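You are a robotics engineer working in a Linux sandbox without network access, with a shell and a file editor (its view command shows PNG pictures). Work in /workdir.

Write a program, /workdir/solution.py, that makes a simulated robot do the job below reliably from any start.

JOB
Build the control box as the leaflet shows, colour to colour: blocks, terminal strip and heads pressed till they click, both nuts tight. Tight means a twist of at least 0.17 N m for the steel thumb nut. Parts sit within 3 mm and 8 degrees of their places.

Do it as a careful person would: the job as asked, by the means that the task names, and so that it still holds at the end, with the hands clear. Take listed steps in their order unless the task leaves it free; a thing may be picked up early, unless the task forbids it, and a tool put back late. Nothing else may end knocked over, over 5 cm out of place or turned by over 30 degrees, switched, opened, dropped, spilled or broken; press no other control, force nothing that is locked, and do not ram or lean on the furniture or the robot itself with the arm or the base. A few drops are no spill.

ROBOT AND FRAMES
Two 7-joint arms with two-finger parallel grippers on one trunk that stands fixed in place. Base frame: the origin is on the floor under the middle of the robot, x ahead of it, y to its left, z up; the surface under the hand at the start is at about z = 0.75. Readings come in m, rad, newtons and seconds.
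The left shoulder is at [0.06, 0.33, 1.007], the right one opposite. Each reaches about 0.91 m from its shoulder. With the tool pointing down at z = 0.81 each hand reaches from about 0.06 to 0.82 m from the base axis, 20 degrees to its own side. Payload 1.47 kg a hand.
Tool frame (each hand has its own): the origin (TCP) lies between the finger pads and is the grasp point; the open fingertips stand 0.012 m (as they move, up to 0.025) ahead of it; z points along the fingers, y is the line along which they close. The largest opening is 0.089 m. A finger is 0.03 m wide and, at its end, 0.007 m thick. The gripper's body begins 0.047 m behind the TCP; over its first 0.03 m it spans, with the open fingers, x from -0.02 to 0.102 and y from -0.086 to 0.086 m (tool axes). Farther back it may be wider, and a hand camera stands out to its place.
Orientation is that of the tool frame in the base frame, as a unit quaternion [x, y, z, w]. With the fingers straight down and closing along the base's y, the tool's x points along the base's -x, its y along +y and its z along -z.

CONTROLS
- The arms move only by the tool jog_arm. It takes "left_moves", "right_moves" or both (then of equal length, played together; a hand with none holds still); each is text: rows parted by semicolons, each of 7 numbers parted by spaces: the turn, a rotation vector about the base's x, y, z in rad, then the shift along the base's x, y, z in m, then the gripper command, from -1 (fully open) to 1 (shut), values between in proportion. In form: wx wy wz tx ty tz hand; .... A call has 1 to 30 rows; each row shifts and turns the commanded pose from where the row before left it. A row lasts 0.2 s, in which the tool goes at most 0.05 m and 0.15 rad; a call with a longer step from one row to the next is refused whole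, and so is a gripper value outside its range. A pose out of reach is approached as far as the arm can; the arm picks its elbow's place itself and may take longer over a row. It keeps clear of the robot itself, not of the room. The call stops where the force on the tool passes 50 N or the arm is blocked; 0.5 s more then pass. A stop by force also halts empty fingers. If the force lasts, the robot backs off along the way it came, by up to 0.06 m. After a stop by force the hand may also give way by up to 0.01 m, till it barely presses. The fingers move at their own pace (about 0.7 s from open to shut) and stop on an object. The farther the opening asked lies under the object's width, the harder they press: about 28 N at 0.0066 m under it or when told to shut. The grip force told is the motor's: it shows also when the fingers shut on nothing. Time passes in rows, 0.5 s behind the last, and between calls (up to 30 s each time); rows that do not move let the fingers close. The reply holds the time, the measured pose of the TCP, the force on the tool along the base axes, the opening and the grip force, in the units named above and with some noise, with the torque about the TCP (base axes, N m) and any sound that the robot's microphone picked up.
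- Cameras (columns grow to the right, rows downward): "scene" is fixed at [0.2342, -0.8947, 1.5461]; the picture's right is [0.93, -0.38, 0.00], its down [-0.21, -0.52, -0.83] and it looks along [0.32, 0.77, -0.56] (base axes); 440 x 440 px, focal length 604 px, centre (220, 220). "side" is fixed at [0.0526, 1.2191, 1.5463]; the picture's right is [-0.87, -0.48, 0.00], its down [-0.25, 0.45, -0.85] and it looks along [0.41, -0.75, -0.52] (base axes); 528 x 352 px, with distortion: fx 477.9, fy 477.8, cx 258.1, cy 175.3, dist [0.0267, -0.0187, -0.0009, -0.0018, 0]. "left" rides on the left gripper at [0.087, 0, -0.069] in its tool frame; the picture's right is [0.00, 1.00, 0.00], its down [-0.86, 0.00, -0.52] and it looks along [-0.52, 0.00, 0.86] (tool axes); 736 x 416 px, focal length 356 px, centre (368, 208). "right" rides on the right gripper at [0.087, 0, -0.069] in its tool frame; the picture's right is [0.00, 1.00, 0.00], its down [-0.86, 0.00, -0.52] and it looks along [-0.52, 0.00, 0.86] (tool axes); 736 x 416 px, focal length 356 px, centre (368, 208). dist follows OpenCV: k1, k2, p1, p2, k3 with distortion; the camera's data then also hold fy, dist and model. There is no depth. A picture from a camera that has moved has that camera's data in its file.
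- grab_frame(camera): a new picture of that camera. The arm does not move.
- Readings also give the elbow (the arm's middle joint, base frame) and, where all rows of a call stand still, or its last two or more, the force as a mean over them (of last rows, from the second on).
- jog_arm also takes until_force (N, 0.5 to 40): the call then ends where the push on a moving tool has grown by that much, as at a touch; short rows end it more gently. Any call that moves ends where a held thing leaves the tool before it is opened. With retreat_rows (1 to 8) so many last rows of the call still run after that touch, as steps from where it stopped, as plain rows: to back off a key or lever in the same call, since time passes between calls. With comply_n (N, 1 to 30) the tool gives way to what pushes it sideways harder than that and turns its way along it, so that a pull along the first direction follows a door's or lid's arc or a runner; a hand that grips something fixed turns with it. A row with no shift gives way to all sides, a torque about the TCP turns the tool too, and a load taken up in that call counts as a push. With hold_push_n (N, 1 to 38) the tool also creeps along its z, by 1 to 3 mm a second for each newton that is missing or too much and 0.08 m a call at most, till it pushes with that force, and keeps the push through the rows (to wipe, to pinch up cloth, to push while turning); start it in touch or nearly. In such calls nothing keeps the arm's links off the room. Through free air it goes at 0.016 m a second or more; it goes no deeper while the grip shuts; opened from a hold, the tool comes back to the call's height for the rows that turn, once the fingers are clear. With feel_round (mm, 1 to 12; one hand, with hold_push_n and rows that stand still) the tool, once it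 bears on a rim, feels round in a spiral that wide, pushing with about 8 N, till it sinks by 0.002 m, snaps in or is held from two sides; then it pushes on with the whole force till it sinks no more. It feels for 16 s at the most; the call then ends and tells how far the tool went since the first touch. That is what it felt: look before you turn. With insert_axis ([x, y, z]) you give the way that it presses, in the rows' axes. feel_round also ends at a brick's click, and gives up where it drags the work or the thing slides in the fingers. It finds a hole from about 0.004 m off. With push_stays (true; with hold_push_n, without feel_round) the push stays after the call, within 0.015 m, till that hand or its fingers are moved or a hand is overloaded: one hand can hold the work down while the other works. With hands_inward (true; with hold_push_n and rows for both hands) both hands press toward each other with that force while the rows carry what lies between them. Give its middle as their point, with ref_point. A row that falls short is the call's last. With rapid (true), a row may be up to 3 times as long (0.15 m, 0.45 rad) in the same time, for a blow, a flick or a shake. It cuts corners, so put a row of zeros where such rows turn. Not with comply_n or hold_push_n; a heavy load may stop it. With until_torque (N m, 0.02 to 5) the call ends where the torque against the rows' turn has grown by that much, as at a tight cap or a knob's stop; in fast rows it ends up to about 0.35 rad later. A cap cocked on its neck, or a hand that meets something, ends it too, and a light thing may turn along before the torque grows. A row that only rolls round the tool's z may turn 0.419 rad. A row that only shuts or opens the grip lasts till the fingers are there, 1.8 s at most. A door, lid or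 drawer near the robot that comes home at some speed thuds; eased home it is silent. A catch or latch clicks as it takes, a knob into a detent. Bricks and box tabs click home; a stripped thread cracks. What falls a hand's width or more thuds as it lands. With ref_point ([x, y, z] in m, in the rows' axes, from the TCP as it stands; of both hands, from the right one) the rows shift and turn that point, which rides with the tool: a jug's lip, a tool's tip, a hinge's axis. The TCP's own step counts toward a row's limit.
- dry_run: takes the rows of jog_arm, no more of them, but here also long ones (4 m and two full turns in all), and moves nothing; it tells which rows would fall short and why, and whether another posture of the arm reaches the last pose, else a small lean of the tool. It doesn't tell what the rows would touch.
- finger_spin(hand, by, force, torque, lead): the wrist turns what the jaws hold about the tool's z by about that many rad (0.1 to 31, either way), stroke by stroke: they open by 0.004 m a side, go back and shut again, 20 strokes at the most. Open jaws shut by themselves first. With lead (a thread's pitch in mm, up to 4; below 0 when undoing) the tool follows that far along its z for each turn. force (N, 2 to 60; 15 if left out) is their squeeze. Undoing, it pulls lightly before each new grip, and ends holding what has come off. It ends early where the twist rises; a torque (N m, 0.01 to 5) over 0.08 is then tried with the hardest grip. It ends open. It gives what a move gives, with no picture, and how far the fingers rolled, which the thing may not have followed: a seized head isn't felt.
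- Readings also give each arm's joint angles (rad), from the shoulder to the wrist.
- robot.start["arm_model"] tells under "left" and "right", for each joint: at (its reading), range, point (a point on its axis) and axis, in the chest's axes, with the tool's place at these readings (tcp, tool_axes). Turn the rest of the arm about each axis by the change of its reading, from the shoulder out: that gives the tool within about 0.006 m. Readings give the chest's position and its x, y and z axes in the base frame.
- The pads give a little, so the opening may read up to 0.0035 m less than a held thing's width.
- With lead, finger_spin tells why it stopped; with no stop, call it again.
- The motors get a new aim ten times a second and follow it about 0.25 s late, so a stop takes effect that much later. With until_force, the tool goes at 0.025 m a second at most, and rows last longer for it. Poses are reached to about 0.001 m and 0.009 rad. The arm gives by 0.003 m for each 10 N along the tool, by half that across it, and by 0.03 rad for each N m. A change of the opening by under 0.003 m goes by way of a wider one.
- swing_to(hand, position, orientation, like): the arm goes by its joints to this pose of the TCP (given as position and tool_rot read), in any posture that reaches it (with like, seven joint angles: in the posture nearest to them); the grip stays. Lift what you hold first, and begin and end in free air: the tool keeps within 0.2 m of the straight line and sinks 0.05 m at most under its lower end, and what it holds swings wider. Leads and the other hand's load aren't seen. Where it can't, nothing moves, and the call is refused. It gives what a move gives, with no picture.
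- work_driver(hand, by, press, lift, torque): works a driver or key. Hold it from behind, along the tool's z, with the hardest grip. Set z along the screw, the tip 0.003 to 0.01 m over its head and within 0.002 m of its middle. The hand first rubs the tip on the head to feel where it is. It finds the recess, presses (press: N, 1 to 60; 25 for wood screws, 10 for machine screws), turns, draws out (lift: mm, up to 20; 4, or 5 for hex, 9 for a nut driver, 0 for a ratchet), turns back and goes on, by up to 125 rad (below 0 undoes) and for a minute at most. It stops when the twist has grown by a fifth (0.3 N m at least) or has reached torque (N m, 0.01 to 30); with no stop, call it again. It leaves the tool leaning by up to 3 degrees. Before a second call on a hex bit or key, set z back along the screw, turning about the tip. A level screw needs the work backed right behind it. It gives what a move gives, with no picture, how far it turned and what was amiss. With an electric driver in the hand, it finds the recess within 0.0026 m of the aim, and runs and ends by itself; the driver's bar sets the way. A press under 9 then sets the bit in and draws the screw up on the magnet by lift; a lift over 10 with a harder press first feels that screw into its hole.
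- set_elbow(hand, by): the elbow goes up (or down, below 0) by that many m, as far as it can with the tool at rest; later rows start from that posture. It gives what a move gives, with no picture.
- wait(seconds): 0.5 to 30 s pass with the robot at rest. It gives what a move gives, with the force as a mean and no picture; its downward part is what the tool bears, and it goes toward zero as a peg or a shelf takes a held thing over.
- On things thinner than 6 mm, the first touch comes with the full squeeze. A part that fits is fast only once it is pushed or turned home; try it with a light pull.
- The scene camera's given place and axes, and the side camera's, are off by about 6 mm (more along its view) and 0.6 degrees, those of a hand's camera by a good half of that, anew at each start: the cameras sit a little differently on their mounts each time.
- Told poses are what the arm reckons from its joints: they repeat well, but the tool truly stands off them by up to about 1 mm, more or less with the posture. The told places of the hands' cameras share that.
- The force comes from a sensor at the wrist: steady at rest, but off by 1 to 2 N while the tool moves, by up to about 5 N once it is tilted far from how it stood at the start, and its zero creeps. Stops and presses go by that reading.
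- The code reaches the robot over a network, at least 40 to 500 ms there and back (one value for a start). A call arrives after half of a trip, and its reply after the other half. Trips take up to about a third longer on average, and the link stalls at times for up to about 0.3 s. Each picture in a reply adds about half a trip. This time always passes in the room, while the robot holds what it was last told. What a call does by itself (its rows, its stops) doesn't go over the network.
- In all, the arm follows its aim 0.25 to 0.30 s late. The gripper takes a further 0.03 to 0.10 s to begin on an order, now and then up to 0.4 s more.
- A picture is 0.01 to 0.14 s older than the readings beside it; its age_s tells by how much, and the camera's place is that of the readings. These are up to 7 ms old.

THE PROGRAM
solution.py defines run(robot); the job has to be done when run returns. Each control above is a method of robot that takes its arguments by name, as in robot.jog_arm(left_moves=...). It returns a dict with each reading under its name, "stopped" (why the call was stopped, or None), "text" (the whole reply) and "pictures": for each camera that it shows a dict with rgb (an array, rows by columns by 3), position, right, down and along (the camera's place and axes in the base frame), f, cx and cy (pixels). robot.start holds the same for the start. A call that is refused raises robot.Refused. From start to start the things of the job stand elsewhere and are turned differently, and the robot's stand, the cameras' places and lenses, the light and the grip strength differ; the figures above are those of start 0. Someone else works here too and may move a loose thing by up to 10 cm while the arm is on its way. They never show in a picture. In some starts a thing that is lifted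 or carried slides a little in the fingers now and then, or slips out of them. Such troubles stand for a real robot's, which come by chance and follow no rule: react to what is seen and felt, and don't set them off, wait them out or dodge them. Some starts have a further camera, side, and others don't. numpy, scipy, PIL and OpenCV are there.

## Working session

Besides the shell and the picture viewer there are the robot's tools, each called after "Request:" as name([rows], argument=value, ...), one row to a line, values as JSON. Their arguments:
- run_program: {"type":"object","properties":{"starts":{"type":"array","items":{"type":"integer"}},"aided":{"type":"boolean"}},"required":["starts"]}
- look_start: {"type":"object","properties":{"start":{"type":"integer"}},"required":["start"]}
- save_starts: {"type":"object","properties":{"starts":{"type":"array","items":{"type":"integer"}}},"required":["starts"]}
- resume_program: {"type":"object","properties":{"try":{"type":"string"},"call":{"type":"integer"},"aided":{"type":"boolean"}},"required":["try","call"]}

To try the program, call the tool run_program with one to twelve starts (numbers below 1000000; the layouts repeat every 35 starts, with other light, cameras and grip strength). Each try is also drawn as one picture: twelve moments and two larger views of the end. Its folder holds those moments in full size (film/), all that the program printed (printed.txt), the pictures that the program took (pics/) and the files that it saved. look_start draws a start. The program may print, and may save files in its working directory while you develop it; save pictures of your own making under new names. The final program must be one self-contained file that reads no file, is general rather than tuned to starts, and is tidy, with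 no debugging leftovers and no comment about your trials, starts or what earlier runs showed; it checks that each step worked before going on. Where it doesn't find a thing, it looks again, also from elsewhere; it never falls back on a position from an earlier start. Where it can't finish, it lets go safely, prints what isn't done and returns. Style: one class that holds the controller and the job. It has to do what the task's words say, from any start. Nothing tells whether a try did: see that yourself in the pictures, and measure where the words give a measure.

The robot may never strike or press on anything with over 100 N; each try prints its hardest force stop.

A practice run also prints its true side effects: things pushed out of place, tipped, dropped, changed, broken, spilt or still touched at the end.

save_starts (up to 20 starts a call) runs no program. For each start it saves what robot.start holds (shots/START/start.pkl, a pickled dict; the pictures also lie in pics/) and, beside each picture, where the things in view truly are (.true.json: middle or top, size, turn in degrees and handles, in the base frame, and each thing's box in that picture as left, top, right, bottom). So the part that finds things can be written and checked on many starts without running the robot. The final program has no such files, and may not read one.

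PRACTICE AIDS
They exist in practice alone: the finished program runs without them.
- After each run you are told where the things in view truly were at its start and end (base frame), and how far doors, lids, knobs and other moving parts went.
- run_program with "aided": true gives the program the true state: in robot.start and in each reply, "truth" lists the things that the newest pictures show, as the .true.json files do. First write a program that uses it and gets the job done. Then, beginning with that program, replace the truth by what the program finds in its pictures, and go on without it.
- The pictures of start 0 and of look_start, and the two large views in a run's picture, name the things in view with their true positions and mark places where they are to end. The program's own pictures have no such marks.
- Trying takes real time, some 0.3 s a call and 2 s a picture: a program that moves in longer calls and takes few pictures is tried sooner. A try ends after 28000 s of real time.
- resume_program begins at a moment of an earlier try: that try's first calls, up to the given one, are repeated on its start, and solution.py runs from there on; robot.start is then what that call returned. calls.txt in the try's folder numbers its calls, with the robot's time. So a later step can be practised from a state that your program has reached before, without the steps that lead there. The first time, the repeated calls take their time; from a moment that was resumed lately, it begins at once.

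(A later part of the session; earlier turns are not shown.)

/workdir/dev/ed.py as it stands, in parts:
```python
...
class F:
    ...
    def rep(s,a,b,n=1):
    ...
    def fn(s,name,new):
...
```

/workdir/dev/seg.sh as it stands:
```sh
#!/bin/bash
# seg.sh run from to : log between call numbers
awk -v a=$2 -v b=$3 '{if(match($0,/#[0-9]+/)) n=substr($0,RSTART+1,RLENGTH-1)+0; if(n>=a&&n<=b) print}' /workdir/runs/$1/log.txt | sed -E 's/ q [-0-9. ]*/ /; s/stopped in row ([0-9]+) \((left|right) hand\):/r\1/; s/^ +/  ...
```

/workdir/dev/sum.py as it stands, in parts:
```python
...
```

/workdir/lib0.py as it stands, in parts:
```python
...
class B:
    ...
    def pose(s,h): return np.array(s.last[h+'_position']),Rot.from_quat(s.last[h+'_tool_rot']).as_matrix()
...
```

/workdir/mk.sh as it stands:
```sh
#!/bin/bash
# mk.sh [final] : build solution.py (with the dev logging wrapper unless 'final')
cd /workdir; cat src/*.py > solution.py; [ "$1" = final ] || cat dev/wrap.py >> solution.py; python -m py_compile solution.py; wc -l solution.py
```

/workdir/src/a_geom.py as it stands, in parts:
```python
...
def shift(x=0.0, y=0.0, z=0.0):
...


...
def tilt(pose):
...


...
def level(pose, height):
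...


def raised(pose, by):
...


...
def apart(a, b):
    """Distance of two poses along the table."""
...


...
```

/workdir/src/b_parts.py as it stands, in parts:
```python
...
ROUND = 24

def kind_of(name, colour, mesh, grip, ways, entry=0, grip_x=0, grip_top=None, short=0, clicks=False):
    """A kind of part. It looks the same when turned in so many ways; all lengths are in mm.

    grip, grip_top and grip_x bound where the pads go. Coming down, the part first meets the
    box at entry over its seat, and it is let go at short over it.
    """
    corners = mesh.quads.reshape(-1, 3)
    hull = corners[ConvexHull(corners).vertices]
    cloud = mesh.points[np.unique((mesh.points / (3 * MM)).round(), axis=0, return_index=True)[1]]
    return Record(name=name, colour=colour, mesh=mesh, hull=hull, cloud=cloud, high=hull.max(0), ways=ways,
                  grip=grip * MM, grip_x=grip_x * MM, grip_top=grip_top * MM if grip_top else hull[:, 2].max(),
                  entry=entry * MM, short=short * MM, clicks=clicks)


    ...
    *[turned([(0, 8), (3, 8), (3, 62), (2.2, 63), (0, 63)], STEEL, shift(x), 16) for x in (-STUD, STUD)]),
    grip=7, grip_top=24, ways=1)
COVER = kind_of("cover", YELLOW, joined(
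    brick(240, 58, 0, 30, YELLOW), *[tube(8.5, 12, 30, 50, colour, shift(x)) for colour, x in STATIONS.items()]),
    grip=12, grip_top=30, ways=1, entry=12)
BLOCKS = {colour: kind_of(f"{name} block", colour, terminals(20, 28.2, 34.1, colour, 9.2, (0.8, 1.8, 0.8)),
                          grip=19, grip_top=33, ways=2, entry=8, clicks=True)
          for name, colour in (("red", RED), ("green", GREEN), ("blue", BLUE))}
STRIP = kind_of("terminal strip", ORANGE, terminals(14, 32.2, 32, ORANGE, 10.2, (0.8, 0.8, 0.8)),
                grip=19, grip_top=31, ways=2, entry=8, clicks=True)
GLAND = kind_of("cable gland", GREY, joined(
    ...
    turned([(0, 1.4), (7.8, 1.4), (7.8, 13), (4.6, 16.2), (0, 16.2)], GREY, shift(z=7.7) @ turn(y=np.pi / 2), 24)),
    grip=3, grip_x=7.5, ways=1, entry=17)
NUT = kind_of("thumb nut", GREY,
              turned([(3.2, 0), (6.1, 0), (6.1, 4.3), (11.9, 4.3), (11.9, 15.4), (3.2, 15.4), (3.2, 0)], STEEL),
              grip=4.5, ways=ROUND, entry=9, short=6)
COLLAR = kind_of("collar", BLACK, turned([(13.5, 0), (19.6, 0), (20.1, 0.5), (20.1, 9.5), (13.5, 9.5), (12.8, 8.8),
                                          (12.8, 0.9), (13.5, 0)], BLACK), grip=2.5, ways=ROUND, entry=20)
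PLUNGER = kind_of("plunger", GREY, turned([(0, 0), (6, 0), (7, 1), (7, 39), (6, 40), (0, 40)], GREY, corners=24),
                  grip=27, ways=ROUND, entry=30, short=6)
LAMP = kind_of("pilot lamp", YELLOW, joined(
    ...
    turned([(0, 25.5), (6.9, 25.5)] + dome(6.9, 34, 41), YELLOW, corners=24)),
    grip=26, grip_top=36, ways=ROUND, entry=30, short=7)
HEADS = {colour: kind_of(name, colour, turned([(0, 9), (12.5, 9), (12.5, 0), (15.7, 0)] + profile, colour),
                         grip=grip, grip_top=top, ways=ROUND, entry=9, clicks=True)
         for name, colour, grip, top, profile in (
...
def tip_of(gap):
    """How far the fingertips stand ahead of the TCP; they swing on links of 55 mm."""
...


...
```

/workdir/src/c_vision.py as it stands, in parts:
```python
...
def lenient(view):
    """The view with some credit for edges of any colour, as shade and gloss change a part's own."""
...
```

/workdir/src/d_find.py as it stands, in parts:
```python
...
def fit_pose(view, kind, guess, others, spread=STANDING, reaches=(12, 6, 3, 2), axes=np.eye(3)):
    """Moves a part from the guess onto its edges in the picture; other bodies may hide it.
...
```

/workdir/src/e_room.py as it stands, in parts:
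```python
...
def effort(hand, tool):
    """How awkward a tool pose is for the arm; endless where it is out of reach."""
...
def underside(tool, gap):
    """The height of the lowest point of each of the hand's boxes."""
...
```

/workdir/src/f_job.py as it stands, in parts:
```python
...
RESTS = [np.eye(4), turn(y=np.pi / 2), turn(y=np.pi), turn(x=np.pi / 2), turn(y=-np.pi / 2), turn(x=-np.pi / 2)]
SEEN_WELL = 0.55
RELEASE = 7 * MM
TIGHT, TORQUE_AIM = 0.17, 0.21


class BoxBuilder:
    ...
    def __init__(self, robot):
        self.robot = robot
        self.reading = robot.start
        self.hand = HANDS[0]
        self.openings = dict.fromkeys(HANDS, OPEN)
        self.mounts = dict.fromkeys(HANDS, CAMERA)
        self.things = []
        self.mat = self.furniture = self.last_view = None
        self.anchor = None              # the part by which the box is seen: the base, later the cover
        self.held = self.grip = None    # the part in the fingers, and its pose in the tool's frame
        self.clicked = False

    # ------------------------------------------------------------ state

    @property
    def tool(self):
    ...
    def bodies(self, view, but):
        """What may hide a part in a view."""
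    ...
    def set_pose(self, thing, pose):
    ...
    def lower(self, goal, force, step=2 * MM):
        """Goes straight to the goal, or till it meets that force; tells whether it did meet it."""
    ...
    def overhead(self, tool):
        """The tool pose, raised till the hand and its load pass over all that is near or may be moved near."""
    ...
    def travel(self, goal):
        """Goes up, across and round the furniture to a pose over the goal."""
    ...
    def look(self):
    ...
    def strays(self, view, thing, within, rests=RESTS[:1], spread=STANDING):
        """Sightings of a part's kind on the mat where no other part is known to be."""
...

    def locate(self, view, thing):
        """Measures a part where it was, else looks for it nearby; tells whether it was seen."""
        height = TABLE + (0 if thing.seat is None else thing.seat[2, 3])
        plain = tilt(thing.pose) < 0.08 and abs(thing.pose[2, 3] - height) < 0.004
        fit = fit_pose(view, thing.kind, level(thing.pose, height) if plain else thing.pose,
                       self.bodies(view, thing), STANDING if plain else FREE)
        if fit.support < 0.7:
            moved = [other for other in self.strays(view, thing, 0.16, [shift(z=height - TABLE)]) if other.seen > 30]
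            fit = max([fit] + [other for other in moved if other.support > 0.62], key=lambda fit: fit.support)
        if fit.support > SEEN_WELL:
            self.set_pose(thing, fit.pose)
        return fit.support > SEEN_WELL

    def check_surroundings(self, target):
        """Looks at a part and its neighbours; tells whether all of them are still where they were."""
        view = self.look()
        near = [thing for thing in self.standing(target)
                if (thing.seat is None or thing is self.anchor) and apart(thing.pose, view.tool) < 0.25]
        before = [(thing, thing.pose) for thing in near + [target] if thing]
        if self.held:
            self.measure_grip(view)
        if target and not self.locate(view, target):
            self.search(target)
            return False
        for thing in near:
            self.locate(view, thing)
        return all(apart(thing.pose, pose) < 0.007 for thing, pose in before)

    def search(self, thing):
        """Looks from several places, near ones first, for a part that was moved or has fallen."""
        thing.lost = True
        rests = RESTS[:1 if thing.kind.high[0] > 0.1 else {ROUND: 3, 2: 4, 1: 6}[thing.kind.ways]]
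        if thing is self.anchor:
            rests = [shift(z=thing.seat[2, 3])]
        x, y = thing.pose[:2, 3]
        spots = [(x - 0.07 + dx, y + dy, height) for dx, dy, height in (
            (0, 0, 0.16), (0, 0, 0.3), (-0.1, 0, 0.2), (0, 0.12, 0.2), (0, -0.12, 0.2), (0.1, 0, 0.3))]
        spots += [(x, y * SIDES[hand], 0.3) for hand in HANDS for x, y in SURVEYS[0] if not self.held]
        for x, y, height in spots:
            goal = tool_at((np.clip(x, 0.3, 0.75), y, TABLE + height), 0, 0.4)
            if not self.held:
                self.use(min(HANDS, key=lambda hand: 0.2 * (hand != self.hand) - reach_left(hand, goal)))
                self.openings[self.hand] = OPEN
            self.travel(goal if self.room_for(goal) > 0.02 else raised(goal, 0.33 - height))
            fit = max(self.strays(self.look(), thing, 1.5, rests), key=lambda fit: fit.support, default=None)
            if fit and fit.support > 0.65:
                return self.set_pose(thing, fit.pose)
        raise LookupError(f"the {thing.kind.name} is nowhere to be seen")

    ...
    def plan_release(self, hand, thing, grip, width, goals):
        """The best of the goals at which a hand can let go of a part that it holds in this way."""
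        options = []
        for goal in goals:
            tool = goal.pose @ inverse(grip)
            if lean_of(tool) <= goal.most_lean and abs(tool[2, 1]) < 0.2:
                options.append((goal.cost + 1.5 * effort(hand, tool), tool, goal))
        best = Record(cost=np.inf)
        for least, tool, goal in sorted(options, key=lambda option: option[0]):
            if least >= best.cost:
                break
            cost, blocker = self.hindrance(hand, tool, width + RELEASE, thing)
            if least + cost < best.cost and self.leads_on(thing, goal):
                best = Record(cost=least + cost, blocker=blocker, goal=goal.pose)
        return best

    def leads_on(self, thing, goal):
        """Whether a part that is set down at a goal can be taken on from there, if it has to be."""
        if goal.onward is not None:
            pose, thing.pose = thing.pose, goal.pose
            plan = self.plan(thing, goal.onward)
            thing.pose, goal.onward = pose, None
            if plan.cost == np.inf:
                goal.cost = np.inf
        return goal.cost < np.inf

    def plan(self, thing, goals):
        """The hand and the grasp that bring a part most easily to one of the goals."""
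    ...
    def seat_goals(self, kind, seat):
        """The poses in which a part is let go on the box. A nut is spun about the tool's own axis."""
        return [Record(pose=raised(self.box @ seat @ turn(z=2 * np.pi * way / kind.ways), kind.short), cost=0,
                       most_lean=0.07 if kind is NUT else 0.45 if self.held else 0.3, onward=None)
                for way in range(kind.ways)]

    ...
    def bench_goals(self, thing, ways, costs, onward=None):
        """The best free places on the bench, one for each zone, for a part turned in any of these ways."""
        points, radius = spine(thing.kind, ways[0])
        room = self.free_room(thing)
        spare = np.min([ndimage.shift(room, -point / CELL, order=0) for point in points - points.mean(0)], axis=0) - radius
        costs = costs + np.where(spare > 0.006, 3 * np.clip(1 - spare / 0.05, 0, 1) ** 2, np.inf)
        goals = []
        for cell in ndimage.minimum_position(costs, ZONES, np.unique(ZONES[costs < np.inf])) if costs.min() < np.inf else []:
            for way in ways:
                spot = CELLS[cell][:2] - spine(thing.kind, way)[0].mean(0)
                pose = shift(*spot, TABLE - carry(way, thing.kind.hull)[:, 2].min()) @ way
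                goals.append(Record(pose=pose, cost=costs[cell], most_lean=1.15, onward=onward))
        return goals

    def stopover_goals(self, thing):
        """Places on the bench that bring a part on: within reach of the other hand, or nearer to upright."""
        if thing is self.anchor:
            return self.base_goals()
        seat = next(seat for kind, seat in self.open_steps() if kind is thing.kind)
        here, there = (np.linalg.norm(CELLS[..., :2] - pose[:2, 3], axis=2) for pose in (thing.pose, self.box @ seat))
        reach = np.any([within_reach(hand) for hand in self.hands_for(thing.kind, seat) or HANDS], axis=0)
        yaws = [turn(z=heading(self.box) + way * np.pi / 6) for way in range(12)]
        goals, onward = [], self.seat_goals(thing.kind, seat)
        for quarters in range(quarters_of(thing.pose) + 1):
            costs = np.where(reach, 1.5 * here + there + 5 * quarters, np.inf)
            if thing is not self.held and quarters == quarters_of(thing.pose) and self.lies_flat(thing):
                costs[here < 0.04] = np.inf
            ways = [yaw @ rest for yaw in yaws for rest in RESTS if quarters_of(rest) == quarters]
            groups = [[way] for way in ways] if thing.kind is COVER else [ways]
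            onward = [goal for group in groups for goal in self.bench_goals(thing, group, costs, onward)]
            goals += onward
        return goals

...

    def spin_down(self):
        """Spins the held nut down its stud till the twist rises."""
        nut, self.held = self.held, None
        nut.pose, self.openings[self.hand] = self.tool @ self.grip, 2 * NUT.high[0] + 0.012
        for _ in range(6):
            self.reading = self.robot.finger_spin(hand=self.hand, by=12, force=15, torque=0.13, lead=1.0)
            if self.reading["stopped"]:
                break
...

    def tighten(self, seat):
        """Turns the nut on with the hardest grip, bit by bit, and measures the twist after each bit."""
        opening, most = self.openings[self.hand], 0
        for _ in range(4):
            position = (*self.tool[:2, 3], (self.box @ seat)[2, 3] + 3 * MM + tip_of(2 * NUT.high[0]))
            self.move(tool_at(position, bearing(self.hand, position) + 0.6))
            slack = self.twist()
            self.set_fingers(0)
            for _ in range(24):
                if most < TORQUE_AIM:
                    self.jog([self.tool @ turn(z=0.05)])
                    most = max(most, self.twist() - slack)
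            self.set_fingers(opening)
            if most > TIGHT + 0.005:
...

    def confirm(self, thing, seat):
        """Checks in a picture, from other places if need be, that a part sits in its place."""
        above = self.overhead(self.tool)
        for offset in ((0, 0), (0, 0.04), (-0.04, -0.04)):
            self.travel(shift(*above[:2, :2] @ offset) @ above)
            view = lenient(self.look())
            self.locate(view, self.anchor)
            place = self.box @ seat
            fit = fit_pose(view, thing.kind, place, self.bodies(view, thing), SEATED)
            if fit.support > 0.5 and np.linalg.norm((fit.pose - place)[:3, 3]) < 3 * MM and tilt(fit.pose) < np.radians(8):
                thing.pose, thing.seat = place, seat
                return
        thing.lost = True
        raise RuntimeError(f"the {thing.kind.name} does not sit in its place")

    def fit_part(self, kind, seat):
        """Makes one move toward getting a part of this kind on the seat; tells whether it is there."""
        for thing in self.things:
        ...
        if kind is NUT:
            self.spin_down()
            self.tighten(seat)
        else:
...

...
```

```bash
cd /workdir && export OMP_NUM_THREADS=1 OPENBLAS_NUM_THREADS=1 && cat dev/ed.py dev/t4.py && cat > /tmp/e.py <<'E'
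exec(open('/workdir/dev/ed.py').read())
with F('src/f_job.py') as f:
    f.rep('TIGHT, TORQUE_AIM = 0.17, 0.21', 'TWISTS = (0.23, 0.21, 0.19)     # each is over the 0.17 N m asked for; a weak grip slips at the first')
    f.fn('twist', '')
    f.fn('spin_down', '''    def spin(self, by, torque, **options):
        """Turns the nut between the fingers; tells whether the twist rose to that torque."""
        self.reading = self.robot.finger_spin(hand=self.hand, by=by, force=15, torque=torque, **options)
        return "torque asked" in (self.reading["stopped"] or "")
''')
    f.fn('tighten', '''    def tighten(self, seat):
        """Spins the held nut down its stud, takes a deeper hold and brings it to its torque."""
        nut, self.held = self.held, None
        nut.pose, nut.lost = self.tool @ self.grip, True
        self.openings[self.hand] = 2 * NUT.high[0] + 0.012
        deep = (self.box @ seat)[2, 3] + 3 * MM + tip_of(2 * NUT.high[0])
        for _ in range(8):
            if self.spin(12, 0.15, lead=1.0):
                self.lower(raised(self.tool, deep - self.tool[2, 3]), 4)
                if any(self.spin(0.7, torque) for torque in TWISTS):
                    return
        raise RuntimeError("the nut does not get tight")
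''')
    f.rep('''            self.spin_down()
''', '')
    f.fn('confirm', '''    def confirm(self, thing, seat):
        """Checks in a picture, from other places if need be, that a part sits in its place."""
        above = self.overhead(self.tool)
        for offset in ((0, 0), (0, 0.04), (-0.04, -0.04)):
            self.travel(shift(*above[:2, :2] @ offset) @ above)
            view = lenient(self.look())
            if thing.kind is not COVER:
                self.locate(view, self.anchor)
            place = self.box @ seat
            fit = fit_pose(view, thing.kind, place, self.bodies(view, thing), SEATED)
            if (fit.support > 0.5 and apart(fit.pose, place) < (6 if thing.kind is COVER else 3) * MM
                    and abs(fit.pose - place)[2, 3] < 3 * MM and tilt(fit.pose) < min(0.14, 3 * MM / thing.kind.high[0])):
                thing.pose, thing.seat, thing.lost = place, seat, False
                return
        thing.lost = True
        raise RuntimeError(f"the {thing.kind.name} does not sit in its place")
''')
    f.fn('locate', '''    def locate(self, view, thing):
        """Measures a part where it was, else looks for it nearby; tells whether it was seen."""
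        height = TABLE + (0 if thing.seat is None else thing.seat[2, 3])
        plain = tilt(thing.pose) < 0.08 and abs(thing.pose[2, 3] - height) < 0.004
        where = level(thing.pose, height) if plain else thing.pose, self.bodies(view, thing), STANDING if plain else FREE
        fit = fit_pose(view, thing.kind, *where)
        if 0.3 < fit.support < 0.7 and apart(fit.pose, thing.pose) < 0.004:
            fit.support = max(fit.support, 0.9 * fit_pose(lenient(view), thing.kind, *where).support)
        if fit.support < 0.7:
            moved = [other for other in self.strays(view, thing, 0.16, [shift(z=height - TABLE)]) if other.seen > 30]
            fit = max([fit] + [other for other in moved if other.support > 0.62], key=lambda fit: fit.support)
        seen = fit.support > SEEN_WELL and fit.seen > 20
        if seen:
            self.set_pose(thing, fit.pose)
        return seen
''')
    f.rep("return all(apart(thing.pose, pose) < 0.007 for thing, pose in before)",
          "return all(apart(thing.pose, pose) < 0.007 and abs(thing.pose - pose).max() < 0.15 for thing, pose in before)")
    f.rep('''            if least + cost < best.cost and self.leads_on(thing, goal):
                best = Record(cost=least + cost, blocker=blocker, goal=goal.pose)
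''','''            if least + cost < best.cost and not self.leads_on(thing, goal):
                cost += DEAD_END
            if least + cost < best.cost:
                best = Record(cost=least + cost, blocker=blocker, goal=tool @ grip)
''')
    f.rep('''                options.append((goal.cost + 1.5 * effort(hand, tool), tool, goal))
''','''                fall = np.clip(TABLE + 0.0045 - underside(tool, width + RELEASE)[1:].min(), 0, 0.012)
                options.append((goal.cost + 1.5 * effort(hand, tool) + 400 * fall, raised(tool, fall), goal))
''')
    f.fn('leads_on', '''    def leads_on(self, thing, goal):
        """Whether a part that is set down at a goal can be taken on from there; only so many goals are thought through."""
        if goal.onward is not None and self.forethought > 0:
            self.forethought -= 1
            pose, thing.pose = thing.pose, goal.pose
            goal.leads_on = self.plan(thing, goal.onward).cost < DEAD_END
            thing.pose, goal.onward = pose, None
        return goal.leads_on
''')
    f.rep("RELEASE = 7 * MM\n", "RELEASE = 7 * MM\nDEAD_END = 40\n")
    f.rep("        self.clicked = False\n\n    # ---", "        self.clicked = False\n        self.forethought = 0\n\n    # ---")
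    f.rep("0.45 if self.held else 0.3, onward=None)", "0.45 if self.held else 0.3, onward=None, leads_on=True)")
    f.rep("most_lean=1.15, onward=onward)", "most_lean=1.15, onward=onward, leads_on=True)")
    f.rep("goals, onward = [], self.seat_goals(thing.kind, seat)", "goals, onward, self.forethought = [], self.seat_goals(thing.kind, seat), 30")
    f.rep("rests = RESTS[:1 if thing.kind.high[0] > 0.1 else {ROUND: 3, 2: 4, 1: 6}[thing.kind.ways]]", "rests = RESTS[:thing.kind.rests]")
with F('src/b_parts.py') as f:
    f.rep("def kind_of(name, colour, mesh, grip, ways, entry=0,", "def kind_of(name, colour, mesh, grip, ways, rests, entry=0,")
    f.rep("It looks the same when turned in so many ways; all lengths are in mm.", "It looks the same when turned in so many ways, and has so many faces to rest on.")
    f.rep("and it is let go at short over it.", "and it is let go at short over it. These lengths are in mm.")
    f.rep("ways=ways,\n", "ways=ways, rests=rests,\n")
    f.rep("grip_top=24, ways=1)", "grip_top=24, ways=1, rests=1)")
    f.rep("ways=1, entry=12", "ways=1, rests=1, entry=12")
    f.rep("grip_top=33, ways=2,", "grip_top=33, ways=2, rests=4,")
    f.rep("grip_top=31, ways=2,", "grip_top=31, ways=2, rests=4,")
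    f.rep("ways=1, entry=17", "ways=1, rests=4, entry=17")
    f.rep("grip=4.5, ways=ROUND,", "grip=4.5, ways=ROUND, rests=3,")
    f.rep("grip=2.5, ways=ROUND,", "grip=2.5, ways=ROUND, rests=2,")
    f.rep("grip=27, ways=ROUND,", "grip=27, ways=ROUND, rests=2,")
    f.rep("grip_top=36, ways=ROUND,", "grip_top=36, ways=ROUND, rests=2,")
    f.rep("grip_top=top, ways=ROUND,", "grip_top=top, ways=ROUND, rests=3,")
E
python /tmp/e.py && ./mk.sh && grep -n -A3 "def press_home" src/f_job.py >/dev/null; sed -n '/def press_home/,/def spin/p' src/f_job.py
```

```text
import re
class F:
    def __init__(s,n): s.p='/workdir/'+n; s.s=open(s.p).read()
    def __enter__(s): return s
    def __exit__(s,t,*a):
        if t is None: open(s.p,'w').write(s.s)
    def rep(s,a,b,n=1):
        assert s.s.count(a)>=1 and (n==0 or s.s.count(a)==n),(s.s.count(a),a); s.s=s.s.replace(a,b)
    def span(s,name):
        m=re.search(r'^( {0,4})def %s\('%name,s.s,re.M); assert m,name
        e=re.compile(r'\n+(?= {0,%d}\S)|\n*\Z'%len(m[1])).search(s.s,m.end()); return m.start(),e.start(),e.end()
    def fn(s,name,new):
        a,b,c=s.span(name); s.s=s.s[:a]+(new.strip('\n')+s.s[b:] if new else s.s[c:])
    def before(s,name,new):
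        a,b,c=s.span(name); s.s=s.s[:a]+new.strip('\n')+('\n\n' if s.s[a]==' ' else '\n\n\n')+s.s[a:]
exec(open('/workdir/dev/env.py').read())
K=KN
class Sim(BoxBuilder):
    def pick(s,p):
        s.p=p;s.hand=p.hand;s.g=squared(p.thing.kind,inverse(p.hold));s.l0=lean_of(p.thing.pose@p.hold);return True
    def fin(s,goals,tag):
        p=s.p;g=s.plan_release(p.hand,p.thing,s.g,p.width,goals).goal
        print(p.thing.kind.name[-6:],p.hand[0],'c%.1f'%p.cost,'' if s.l0+lean_of(g@inverse(s.g))<.05 else 'lean %.2f/%.2f'%(s.l0,lean_of(g@inverse(s.g))),tag and 'RELAY %s y%d t%d'%(g[:2,3].round(2),np.degrees(heading(g)),np.degrees(tilt(g))),'%.0fs;'%(time.time()-s.t0),end=' ');s.t0=time.time()
        s.set_pose(p.thing,g)
    def put_down(s): s.fin(s.stopover_goals(s.p.thing),'R')
    def insert(s,seat): s.fin(s.seat_goals(s.p.thing.kind,seat),'')
    press_home=tighten=spin_down=let_go=lambda *a:None
    def confirm(s,t,seat): t.seat=seat
def sim(run):
    T,mat=pickle.load(open(f'/workdir/dev/{run}.pkl','rb'));print('\n'+run)
    b=Sim(Record(start={},Refused=KeyError));b.things=[Record(kind=K[n],pose=p,seat=None,lost=False) for n,p in T];b.mat=mat;b.furniture=furniture_cloud(mat)
    b.anchor=[t for t in b.things if t.kind is BASE][0];b.anchor.seat=np.eye(4);b.t0=time.time();return b
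def go(b):
    try:
        for i in range(6):
            if b.place_base(): break
        for st in b.open_steps():
            for i in range(6):
                if b.fit_part(*st): break
            else: print('LOOP')
    except RuntimeError as e: print('FAIL',e)
if __name__=='__main__':
  for run in sys.argv[1:]: go(sim(run))
1514 solution.py
    def press_home(self):
        for force in (14, 19, 24, 30):
            if not self.clicked:
                self.lower(raised(self.tool, -0.022), force, MM)
        if not self.clicked:
            raise RuntimeError(f"the {self.held.kind.name} did not click")

    def spin(self, by, torque, **options):
```

Request:
run_program(starts=[31,0,13,1], aided=true)

```text
start 31: the program ran to its end; ended at 1335 s after 528 calls; force stops 0; side effects: none; picture: runs/021_start31/film.png
truly, at the start (base frame, m): control box base middle [0.66, 0.079, 0.781], turned 11.0 degrees; cable gland middle [0.631, 0.324, 0.758], turned -114.0 degrees; control box cover middle [0.783, 0.281, 0.775], turned -109.0 degrees; button collar middle [0.827, 0.031, 0.755], turned -41.0 degrees; plunger middle [0.611, -0.103, 0.77], turned 1.0 degrees; button collar middle [0.711, -0.116, 0.755], turned -115.0 degrees; plunger middle [0.546, -0.014, 0.77], turned -4.0 degrees; button collar middle [0.904, -0.313, 0.755], turned 72.0 degrees; pilot lamp middle [0.73, -0.002, 0.77], turned -177.0 degrees; contact block middle [0.655, 0.17, 0.768], turned 1.0 degrees; contact block middle [0.57, 0.271, 0.768], turned 121.0 degrees; contact block middle [0.572, 0.214, 0.768], turned 89.0 degrees; terminal strip middle [0.535, 0.159, 0.766], turned 88.0 degrees; steel thumb nut middle [0.572, -0.244, 0.757], turned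 59.0 degrees; steel thumb nut middle [0.721, -0.26, 0.757], turned -165.0 degrees; stop mushroom middle [0.655, -0.256, 0.767], turned 72.0 degrees
truly, at the end (base frame, m): control box base middle [0.498, -0.166, 0.781], turned -91.0 degrees; cable gland middle [0.496, -0.295, 0.765], turned -91.0 degrees; control box cover middle [0.499, -0.166, 0.799], turned -91.0 degrees; button collar middle [0.499, -0.167, 0.809], turned -87.0 degrees; plunger middle [0.498, -0.167, 0.814], turned 1.0 degrees; button collar middle [0.5, -0.114, 0.809], turned -74.0 degrees; plunger middle [0.499, -0.115, 0.814], turned -5.0 degrees; button collar middle [0.499, -0.218, 0.809], turned 145.0 degrees; pilot lamp middle [0.498, -0.219, 0.814], turned 167.0 degrees; contact block middle [0.499, -0.114, 0.776], turned -91.0 degrees; contact block middle [0.498, -0.166, 0.776], turned 89.0 degrees; contact block middle [0.497, -0.218, 0.776], turned 90.0 degrees; terminal strip middle [0.498, -0.192, 0.774], turned 89.0 degrees; steel thumb nut middle [0.497, -0.263, 0.811], turned 99.0 degrees; steel thumb nut middle [0.499, -0.069, 0.811], turned -124.0 degrees; stop mushroom middle [0.5, -0.114, 0.832], turned 102.0 degrees
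The control box is built.

start 0: the program ran to its end; ended at 343 s after 219 calls; force stops 0; side effects: none; picture: runs/021_start0/film.png
truly, at the start (base frame, m): control box base middle [0.61, 0.149, 0.781], turned -77.0 degrees; cable gland middle [0.573, 0.341, 0.758], turned 18.0 degrees; control box cover middle [0.712, 0.534, 0.775], turned 72.0 degrees; button collar middle [0.757, -0.134, 0.755], turned -125.0 degrees; plunger middle [0.541, -0.199, 0.77], turned 59.0 degrees; button collar middle [0.845, -0.118, 0.755], turned -17.0 degrees; plunger middle [0.429, -0.023, 0.77], turned 137.0 degrees; button collar middle [0.633, -0.23, 0.755], turned -132.0 degrees; pilot lamp middle [0.621, -0.137, 0.77], turned 174.0 degrees; contact block middle [0.703, 0.164, 0.768], turned 158.0 degrees; contact block middle [0.471, 0.113, 0.768], turned 69.0 degrees; contact block middle [0.754, 0.208, 0.768], turned -116.0 degrees; terminal strip middle [0.718, 0.349, 0.766], turned 101.0 degrees; steel thumb nut middle [0.485, 0.216, 0.757], turned -161.0 degrees; steel thumb nut middle [0.589, -0.043, 0.757], turned 30.0 degrees; stop mushroom middle [0.495, -0.091, 0.767], turned 85.0 degrees
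truly, at the end (base frame, m): control box base middle [0.611, 0.148, 0.781], turned -77.0 degrees; cable gland middle [0.64, 0.022, 0.765], turned -77.0 degrees; control box cover middle [0.712, 0.534, 0.775], turned 72.0 degrees; button collar middle [0.757, -0.134, 0.755], turned -125.0 degrees; plunger middle [0.541, -0.199, 0.77], turned 59.0 degrees; button collar middle [0.845, -0.118, 0.755], turned -17.0 degrees; plunger middle [0.429, -0.023, 0.77], turned 137.0 degrees; button collar middle [0.633, -0.23, 0.755], turned -132.0 degrees; pilot lamp middle [0.621, -0.137, 0.77], turned 174.0 degrees; contact block middle [0.599, 0.198, 0.776], turned 104.0 degrees; contact block middle [0.611, 0.148, 0.776], turned 103.0 degrees; contact block middle [0.623, 0.097, 0.776], turned 103.0 degrees; terminal strip middle [0.718, 0.349, 0.766], turned 101.0 degrees; steel thumb nut middle [0.485, 0.216, 0.757], turned -161.0 degrees; steel thumb nut middle [0.589, -0.043, 0.757], turned 30.0 degrees; stop mushroom middle [0.495, -0.091, 0.767], turned 85.0 degrees
Stopped, as the cable gland is nowhere to be seen. Not done: cable gland, terminal strip, cover, thumb nut, thumb nut, collar, collar, collar, plunger, plunger, pilot lamp, mushroom head, start head, lamp lens.

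start 13: the program ran to its end; ended at 1243 s after 478 calls; force stops 0; side effects: none; picture: runs/021_start13/film.png
truly, at the start (base frame, m): control box base middle [0.637, -0.045, 0.781], turned 90.0 degrees; cable gland middle [0.599, 0.229, 0.758], turned 159.0 degrees; control box cover middle [0.61, 0.43, 0.775], turned 163.0 degrees; button collar middle [0.686, -0.222, 0.755], turned -54.0 degrees; plunger middle [0.786, -0.143, 0.77], turned -16.0 degrees; button collar middle [0.895, -0.273, 0.755], turned -105.0 degrees; plunger middle [0.456, -0.265, 0.77], turned 7.0 degrees; button collar middle [0.742, -0.087, 0.755], turned 84.0 degrees; pilot lamp middle [0.584, -0.299, 0.77], turned 57.0 degrees; contact block middle [0.691, 0.241, 0.768], turned 75.0 degrees; contact block middle [0.436, -0.047, 0.768], turned -109.0 degrees; contact block middle [0.727, 0.044, 0.768], turned 58.0 degrees; terminal strip middle [0.648, 0.176, 0.766], turned 144.0 degrees; steel thumb nut middle [0.533, -0.32, 0.757], turned 13.0 degrees; steel thumb nut middle [0.518, 0.032, 0.757], turned -87.0 degrees; stop mushroom middle [0.547, -0.026, 0.767], turned -168.0 degrees
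truly, at the end (base frame, m): control box base middle [0.636, -0.047, 0.781], turned 90.0 degrees; cable gland middle [0.635, 0.082, 0.765], turned 90.0 degrees; control box cover middle [0.635, -0.047, 0.799], turned 90.0 degrees; button collar middle [0.635, -0.098, 0.809], turned 20.0 degrees; plunger middle [0.635, -0.046, 0.814], turned 164.0 degrees; button collar middle [0.635, 0.006, 0.809], turned -90.0 degrees; plunger middle [0.635, -0.098, 0.814], turned 4.0 degrees; button collar middle [0.635, -0.047, 0.809], turned 130.0 degrees; pilot lamp middle [0.635, 0.005, 0.814], turned 91.0 degrees; contact block middle [0.636, -0.099, 0.776], turned 90.0 degrees; contact block middle [0.636, -0.047, 0.776], turned -90.0 degrees; contact block middle [0.635, 0.005, 0.776], turned 90.0 degrees; terminal strip middle [0.635, -0.021, 0.774], turned 91.0 degrees; steel thumb nut middle [0.636, -0.144, 0.811], turned 55.0 degrees; steel thumb nut middle [0.635, 0.05, 0.811], turned -121.0 degrees; stop mushroom middle [0.635, -0.099, 0.832], turned 59.0 degrees
The control box is built.

start 1: the program ran to its end; ended at 1244 s after 530 calls; force stops 0; side effects: none; picture: runs/021_start1/film.png
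truly, at the start (base frame, m): control box base middle [0.73, 0.28, 0.781], turned 14.0 degrees; cable gland middle [0.53, 0.475, 0.758], turned -170.0 degrees; control box cover middle [0.734, 0.422, 0.775], turned -14.0 degrees; button collar middle [0.678, -0.069, 0.755], turned 20.0 degrees; plunger middle [0.634, 0.169, 0.77], turned -17.0 degrees; button collar middle [0.642, 0.084, 0.755], turned 84.0 degrees; plunger middle [0.808, -0.29, 0.77], turned -124.0 degrees; button collar middle [0.674, -0.166, 0.755], turned 42.0 degrees; pilot lamp middle [0.802, 0.049, 0.77], turned -16.0 degrees; contact block middle [0.559, 0.34, 0.768], turned -75.0 degrees; contact block middle [0.812, 0.128, 0.768], turned 162.0 degrees; contact block middle [0.528, 0.408, 0.768], turned 56.0 degrees; terminal strip middle [0.53, 0.16, 0.766], turned 50.0 degrees; steel thumb nut middle [0.735, 0.07, 0.757], turned 23.0 degrees; steel thumb nut middle [0.496, 0.207, 0.757], turned 12.0 degrees; stop mushroom middle [0.565, 0.05, 0.767], turned -7.0 degrees
truly, at the end (base frame, m): control box base middle [0.587, 0.614, 0.781], turned -41.0 degrees; cable gland middle [0.684, 0.529, 0.765], turned -41.0 degrees; control box cover middle [0.587, 0.613, 0.799], turned -41.0 degrees; button collar middle [0.588, 0.614, 0.809], turned 38.0 degrees; plunger middle [0.549, 0.648, 0.814], turned 30.0 degrees; button collar middle [0.549, 0.648, 0.809], turned 103.0 degrees; plunger middle [0.588, 0.614, 0.814], turned -45.0 degrees; button collar middle [0.627, 0.579, 0.809], turned 65.0 degrees; pilot lamp middle [0.627, 0.579, 0.814], turned 26.0 degrees; contact block middle [0.547, 0.648, 0.776], turned -42.0 degrees; contact block middle [0.587, 0.614, 0.776], turned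 139.0 degrees; contact block middle [0.626, 0.579, 0.776], turned -42.0 degrees; terminal strip middle [0.606, 0.596, 0.774], turned -41.0 degrees; steel thumb nut middle [0.659, 0.55, 0.811], turned 11.0 degrees; steel thumb nut middle [0.514, 0.678, 0.811], turned -151.0 degrees; stop mushroom middle [0.548, 0.648, 0.832], turned 57.0 degrees
The control box is built.
```

```bash
cd /workdir; python dev/sum.py 021 2>&1 | cut -c1-1500; grep "~ confirm" runs/021_*/log.txt | awk '{print $4,$5,$6,$7,$8,$9}' | sed 's/sup //' | awk '{k=$1; if ($2 !~ /^0/) {k=k $2; v=$3"/"$5} else v=$2"/"$4; a[k]=a[k]" "v} END {for (k in a) print k, a[k]}'; grep -B3 "confirm cable" runs/021_start0/log.txt | cut -c1-200
```

```text
021_start0 block@56l. block@82l * #90 moved block [0.536, 0.129, 0.768] y84 t0 
   !! #90 in insert the green block slipped out of the fingers
     SEARCH block@90l. block@115l. gland@137l * grip gland [ 1.4 -0.1 -0.1] t3 ERR [ 2.3 -0.3  0.1] tilt 0 * #149 moved gland [0.64, 0.022, 0.765] y-77 t5 
   !! #149 in insert the cable gland slipped out of the fingers
     SEARCH 
   !! #217 in search LookupError(the cable gland is nowhere to be seen
     END t 343.4 cpu 44.658120141
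021_start1 base@149l PUT block@71l. block@95l/.2. block@119l. gland@143l. strip@165l. cover@187l. nut@209l. * #229 moved nut [0.512, 0.679, 0.812] y102 t0 nut@235l/.2 PUT nut@248l. * #269 moved nut [0.66, 0.551, 0.812] y131 t0 * #270 moved gland [0.683, 0.529, 0.765] y-41 t5 colla@275l. colla@297l/.2. colla@319r PUT colla@334l. plung@358l. * #377 moved plunger [0.549, 0.648, 0.814] y31 t0 plung@380r/.2 PUT plung@395l. * #416 moved plunger [0.588, 0.614, 0.814] y-45 t0 lamp@419l/.4 PUT lamp@432l. * #453 moved lamp [0.627, 0.579, 0.814] y26 t0 head@456l. head@479l. lens@504l/.2 * grip  lens [-1.2  0.1  1.5] t0. END t 1244.4 cpu 69.524994953
021_start13 block@56l/.2 * grip block [ 1.2  0.  -3.8] t1 ERR [ 0.8  0.4 -0.6] tilt 0. block@80l. block@105l/.2. gland@126l. strip@149l. cover@171l. * grip cover [ 0.1 -0.1 -2.3] t0 ERR [0.6 0.4 0.3] tilt 0. nut@203r * grip b nut [-0.8 -0.  -1.2] t2 ERR [-0.3  0.1  0.2] tilt 0. * #226 moved nut [0.636, -0.144, 0.812] y172 t0 nut@232r. * #252 moved nut [0.635, 0.05, 0.812] y-8 t0 * #253 moved block [0.635, -0.047, 0.776] y-90 t0 colla@258r. colla@280r/.2. colla@301r/.9 PUT colla@314r. plung@336r. * #355 moved plunger [0.634, -0.099, 0.814] y4 t0 plung@358r/.2. lamp@380r. * #399 moved lamp [0.635, 0.005, 0.814] y91 t0 head@402r * grip  head [ 0.6 -0.8 -1.2] t2 ERR [ 0.4 -0.1 -0.3] tilt 2. head@427r. lens@452r * grip  lens [-0.7 -0.1  1.3] t2. END t 1242.8 cpu 58.052616981
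021_start31 base@452l base@452l base@452l base@452l PUT block@83l block@87l. block@109l. block@133l. gland@154l/.2. strip@178l. cover@202l/.2. nut@224r. * #247 moved nut [0.499, -0.069, 0.812] y-8 t0 nut@253r. * #273 moved nut [0.497, -0.263, 0.812] y-140 t0 * #273 moved gland [0.496, -0.295, 0.765] y-91 t5 * #274 moved block [0.497, -0.218, 0.776] y90 t0 colla@279r. colla@303l/.6 PUT colla@318l. colla@342r/.6 PUT colla@357r colla@361r. plung@385r plung@389r * grip unger [-0.8 -0.5  1.7] t1 ERR [-0.9  0.1  1.1] tilt 1. plung@411r * grip unger [-1.5  0.2  2. ] t0 ERR [-0.4 -0.2  2.3] tilt 0. lamp@433r/.2. * #453 moved lamp [0.498, -0.219, 0.814] y167 t0 head@456r. head@481r * grip  head [-0.3 -0.   1.1] t0. lens@504r. END t 1334.4 cpu 105.235503361
starthead  0.89/90 0.89/89 0.91/89
redblock  0.79/87 0.79/86 0.82/72 0.84/87
pilotlamp  0.65/20 0.67/21 0.75/30
lamplens  0.82/94 0.78/94 0.87/92
mushroomhead  0.91/114 0.91/113 0.89/115
plunger  0.79/25 0.79/25 0.82/28 0.83/28 0.80/26 0.83/29
terminalstrip  0.90/83 0.86/85 0.91/85
thumbnut  0.79/82 0.77/82 0.72/80 0.73/76 0.78/78 0.74/80
cablegland  0.75/66 0.89/68 0.82/90
cover  0.84/449 0.83/444 0.87/420
blueblock  0.79/87 0.83/80 0.83/70 0.83/86
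collar  0.84/75 0.86/92 0.85/83 0.87/81 0.87/122 0.84/74 0.84/80 0.85/73 0.83/74
greenblock  0.87/75 0.83/75 0.81/63 0.86/64
```

```bash
cd /workdir; dev/seg.sh 021_start0 88 91 250; dev/seg.sh 021_start0 137 153 250; dev/seg.sh 021_start31 56 88 140 | grep -v "^ #[0-9]*  [lr]"
```

```text
 #88  l 5 [0.4706, 0.1128, 0.794] F [0.1, -0.4, -0.2] gap 0.0341 
 #89  l [0.4706, 0.1128, 0.794] F [-0.2, -0.3, 0.0] gap 0.02 
 * #90 moved block [0.536, 0.129, 0.768] y84 t0
 #90  l [0.6112, 0.1498, 0.8721] F [0.1, -0.2, -0.3] gap 0.0 r11 the held thing left the tool; the commanded pose is now the measured one 
!! SETBACK #90 in insert RuntimeError('the green block slipped out of the fingers')
== green block x0 #90 cpu 17
 search green block(0.6109 0.1501 0.7500 y102.5 t0.0)
 #91  l [0.5407, 0.1505, 0.9097] F [0.0, 0.0, -0.2] gap 0.0889 
 #137 look 
 ~ locate base sup 0.82 n 150 (0.6114 0.1485 0.7502 y-76.9 t0.0) d [-0.8 -0.2 0.4 0.1 -0.3 0.2] ERR [ 0.5 -0.5 0.7] tilt 0
 ~ confirm blue block sup 0.79 n 87 (0.6232 0.0980 0.7591 y-76.8 t0.5) d [-6.8 -2.9 1.5 0. 0.1 0.9] ERR [ 1. -0.4 1.1] tilt 0
== cable gland x130 #137 cpu 21
 pick cable gland left (0.5726 0.3430 0.7500 y17.6 t0.0) cost 1.02 lean 0.00 open 36 w 22 -> 
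 #138  l [0.6231, 0.0972, 0.8528] F [0.2, -0.6, -0.3] gap 0.0348 
 #139  l [0.58, 0.3452, 0.8531] F [0.2, -0.7, -0.5] gap 0.0361 
 #141 look 
 ~ locate cable gland sup 0.85 n 94 (0.5723 0.3418 0.7500 y17.9 t0.0) d [-0. -0. 5.1 -0.2 -1.2 -0. ] ERR [ 0.4 -1. -0.2] tilt 0
 #142  l 5 [0.5806, 0.344, 0.7927] F [0.1, -0.3, -0.1] gap 0.0361 
 #143  l 5 [0.579, 0.3432, 0.7774] F [0.3, -0.1, 0.6] gap 0.0361 
 #144  l [0.5785, 0.3436, 0.7773] F [-0.1, -0.6, -0.2] gap 0.022 
 #145  l [0.6334, 0.0538, 0.8558] F [0.3, -1.0, -0.4] gap 0.022 
 #147 look held ERR [ 1.1 -0.2 0.2] tilt 0
 ~ fit cable gland sup 0.61 n 36 (0.6318 0.0614 0.8284 y-76.8 t0.4) d [ 4.1 1.3 1.1 -0.2 1.2 0. ] ERR [ 2.4 -0.3 0.3] tilt 0
 * grip gland [ 1.4 -0.1 -0.1] t3 ERR [ 2.3 -0.3 0.1] tilt 0
 ~ locate base sup 0.63 n 113 (0.6103 0.1485 0.7501 y-76.4 t0.0) d [-0.2 -0.1 5.7 -0.9 0.9 0.1] ERR [0.6 0.6 0.6] tilt 0
 ~ locate base sup 0.73 n 112 (0.6105 0.1485 0.7501 y-76.5 t0.0) d [-0.2 -0.1 3.9 -0.7 1. 0.1] ERR [0.6 0.4 0.6] tilt 0
 #148  l [0.6415, 0.0163, 0.8566] F [0.1, -0.8, -0.5] gap 0.022 
 * #149 moved gland [0.64, 0.022, 0.765] y-77 t5
 #149  l [0.6425, 0.0152, 0.8135] F [0.0, -0.6, -0.1] gap 0.0 
!! SETBACK #149 in insert RuntimeError('the cable gland slipped out of the fingers')
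== cable gland x130 #149 cpu 23
 search cable gland(0.6412 0.0217 0.7500 y-76.6 t0.0)
 #150  l [0.5724, 0.0221, 0.9108] F [0.2, -0.7, -0.1] gap 0.0889 
 #152 look 
 #153  l [0.5705, 0.0211, 1.05] F [0.4, -0.5, -0.2] gap 0.0889 
 #56 swing r [0.3411, -0.6817, 1.0771] F [-0.3, -0.1, -0.1] gap 0.0253 
STOCK mushroom head 1.37 [ 0.656 -0.256]; collar 1.37 [0.827 0.03 ]; collar 1.36 [ 0.712 -0.116]; collar 1.34 [ 0.904 -0.312]; red block 1.3
 pick base left (0.6604 0.0784 0.7500 y11.2 t0.0) cost 2.62 lean 0.00 open 72 w 58 -> 
 #58 swing r [0.3395, -0.6822, 1.0769] F [-0.2, -0.1, 0.0] gap 0.0253 
 #62 look 
 ~ locate base sup 0.82 n 383 (0.6600 0.0786 0.7501 y11.2 t0.1) d [ 0.2 -1.1 0.5 -0.4 0.2 0.1] ERR [0.1 0.4 0.6] tilt 0
 pick base left (0.6600 0.0786 0.7501 y11.2 t0.1) cost 2.52 lean 0.00 open 72 w 58 -> 
 #66 look 
 ~ locate base sup 0.82 n 383 (0.6599 0.0787 0.7503 y11.2 t0.0) d [ 0.2 -0.6 0.4 -0.1 0.1 0.3] ERR [0.1 0.3 0.8] tilt 0
 pick base left (0.6599 0.0787 0.7503 y11.2 t0.0) cost 2.52 lean 0.00 open 72 w 58 -> 
 #70 look 
 ~ locate base sup 0.79 n 384 (0.6598 0.0788 0.7503 y11.2 t0.0) d [ 0.2 -0.8 -0. -0.1 0.1 0.3] ERR [0.3 0.1 0.8] tilt 0
 pick base left (0.6598 0.0788 0.7503 y11.2 t0.0) cost 2.52 lean 0.00 open 72 w 58 -> 
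 #74 look 
 ~ locate base sup 0.80 n 383 (0.6599 0.0786 0.7500 y11.2 t0.1) d [ 0.5 -1.1 0.1 0.1 -0.3 0. ] ERR [0.2 0.4 0.5] tilt 0
 put_down
 #80 look held ERR [0.2 0.7 0.4] tilt 0
 ~ fit base sup 0.83 n 275 (0.4992 -0.1657 0.8050 y-89.9 t0.1) d [ 2.4 -0.8 1.5 -0. 0.1 0.1] ERR [0.2 0.7 0.5] tilt 0
== red block x-52 #83 cpu 41
 pick red block left (0.6551 0.1696 0.7498 y1.5 t0.0) cost 0.66 lean 0.00 open 42 w 28 -> 
 #87 look 
 ~ locate red block sup 0.81 n 147 (0.6548 0.1696 0.7496 y0.9 t0.0) d [ -0. -0.2 -10. -0.4 -0.1 -0.4] ERR [ 0.2 0.4 -0.5] tilt 0
== red block x-52 #87 cpu 41
 pick red block left (0.6548 0.1696 0.7496 y0.9 t0.0) cost 0.66 lean 0.00 open 42 w 28 -> 
```

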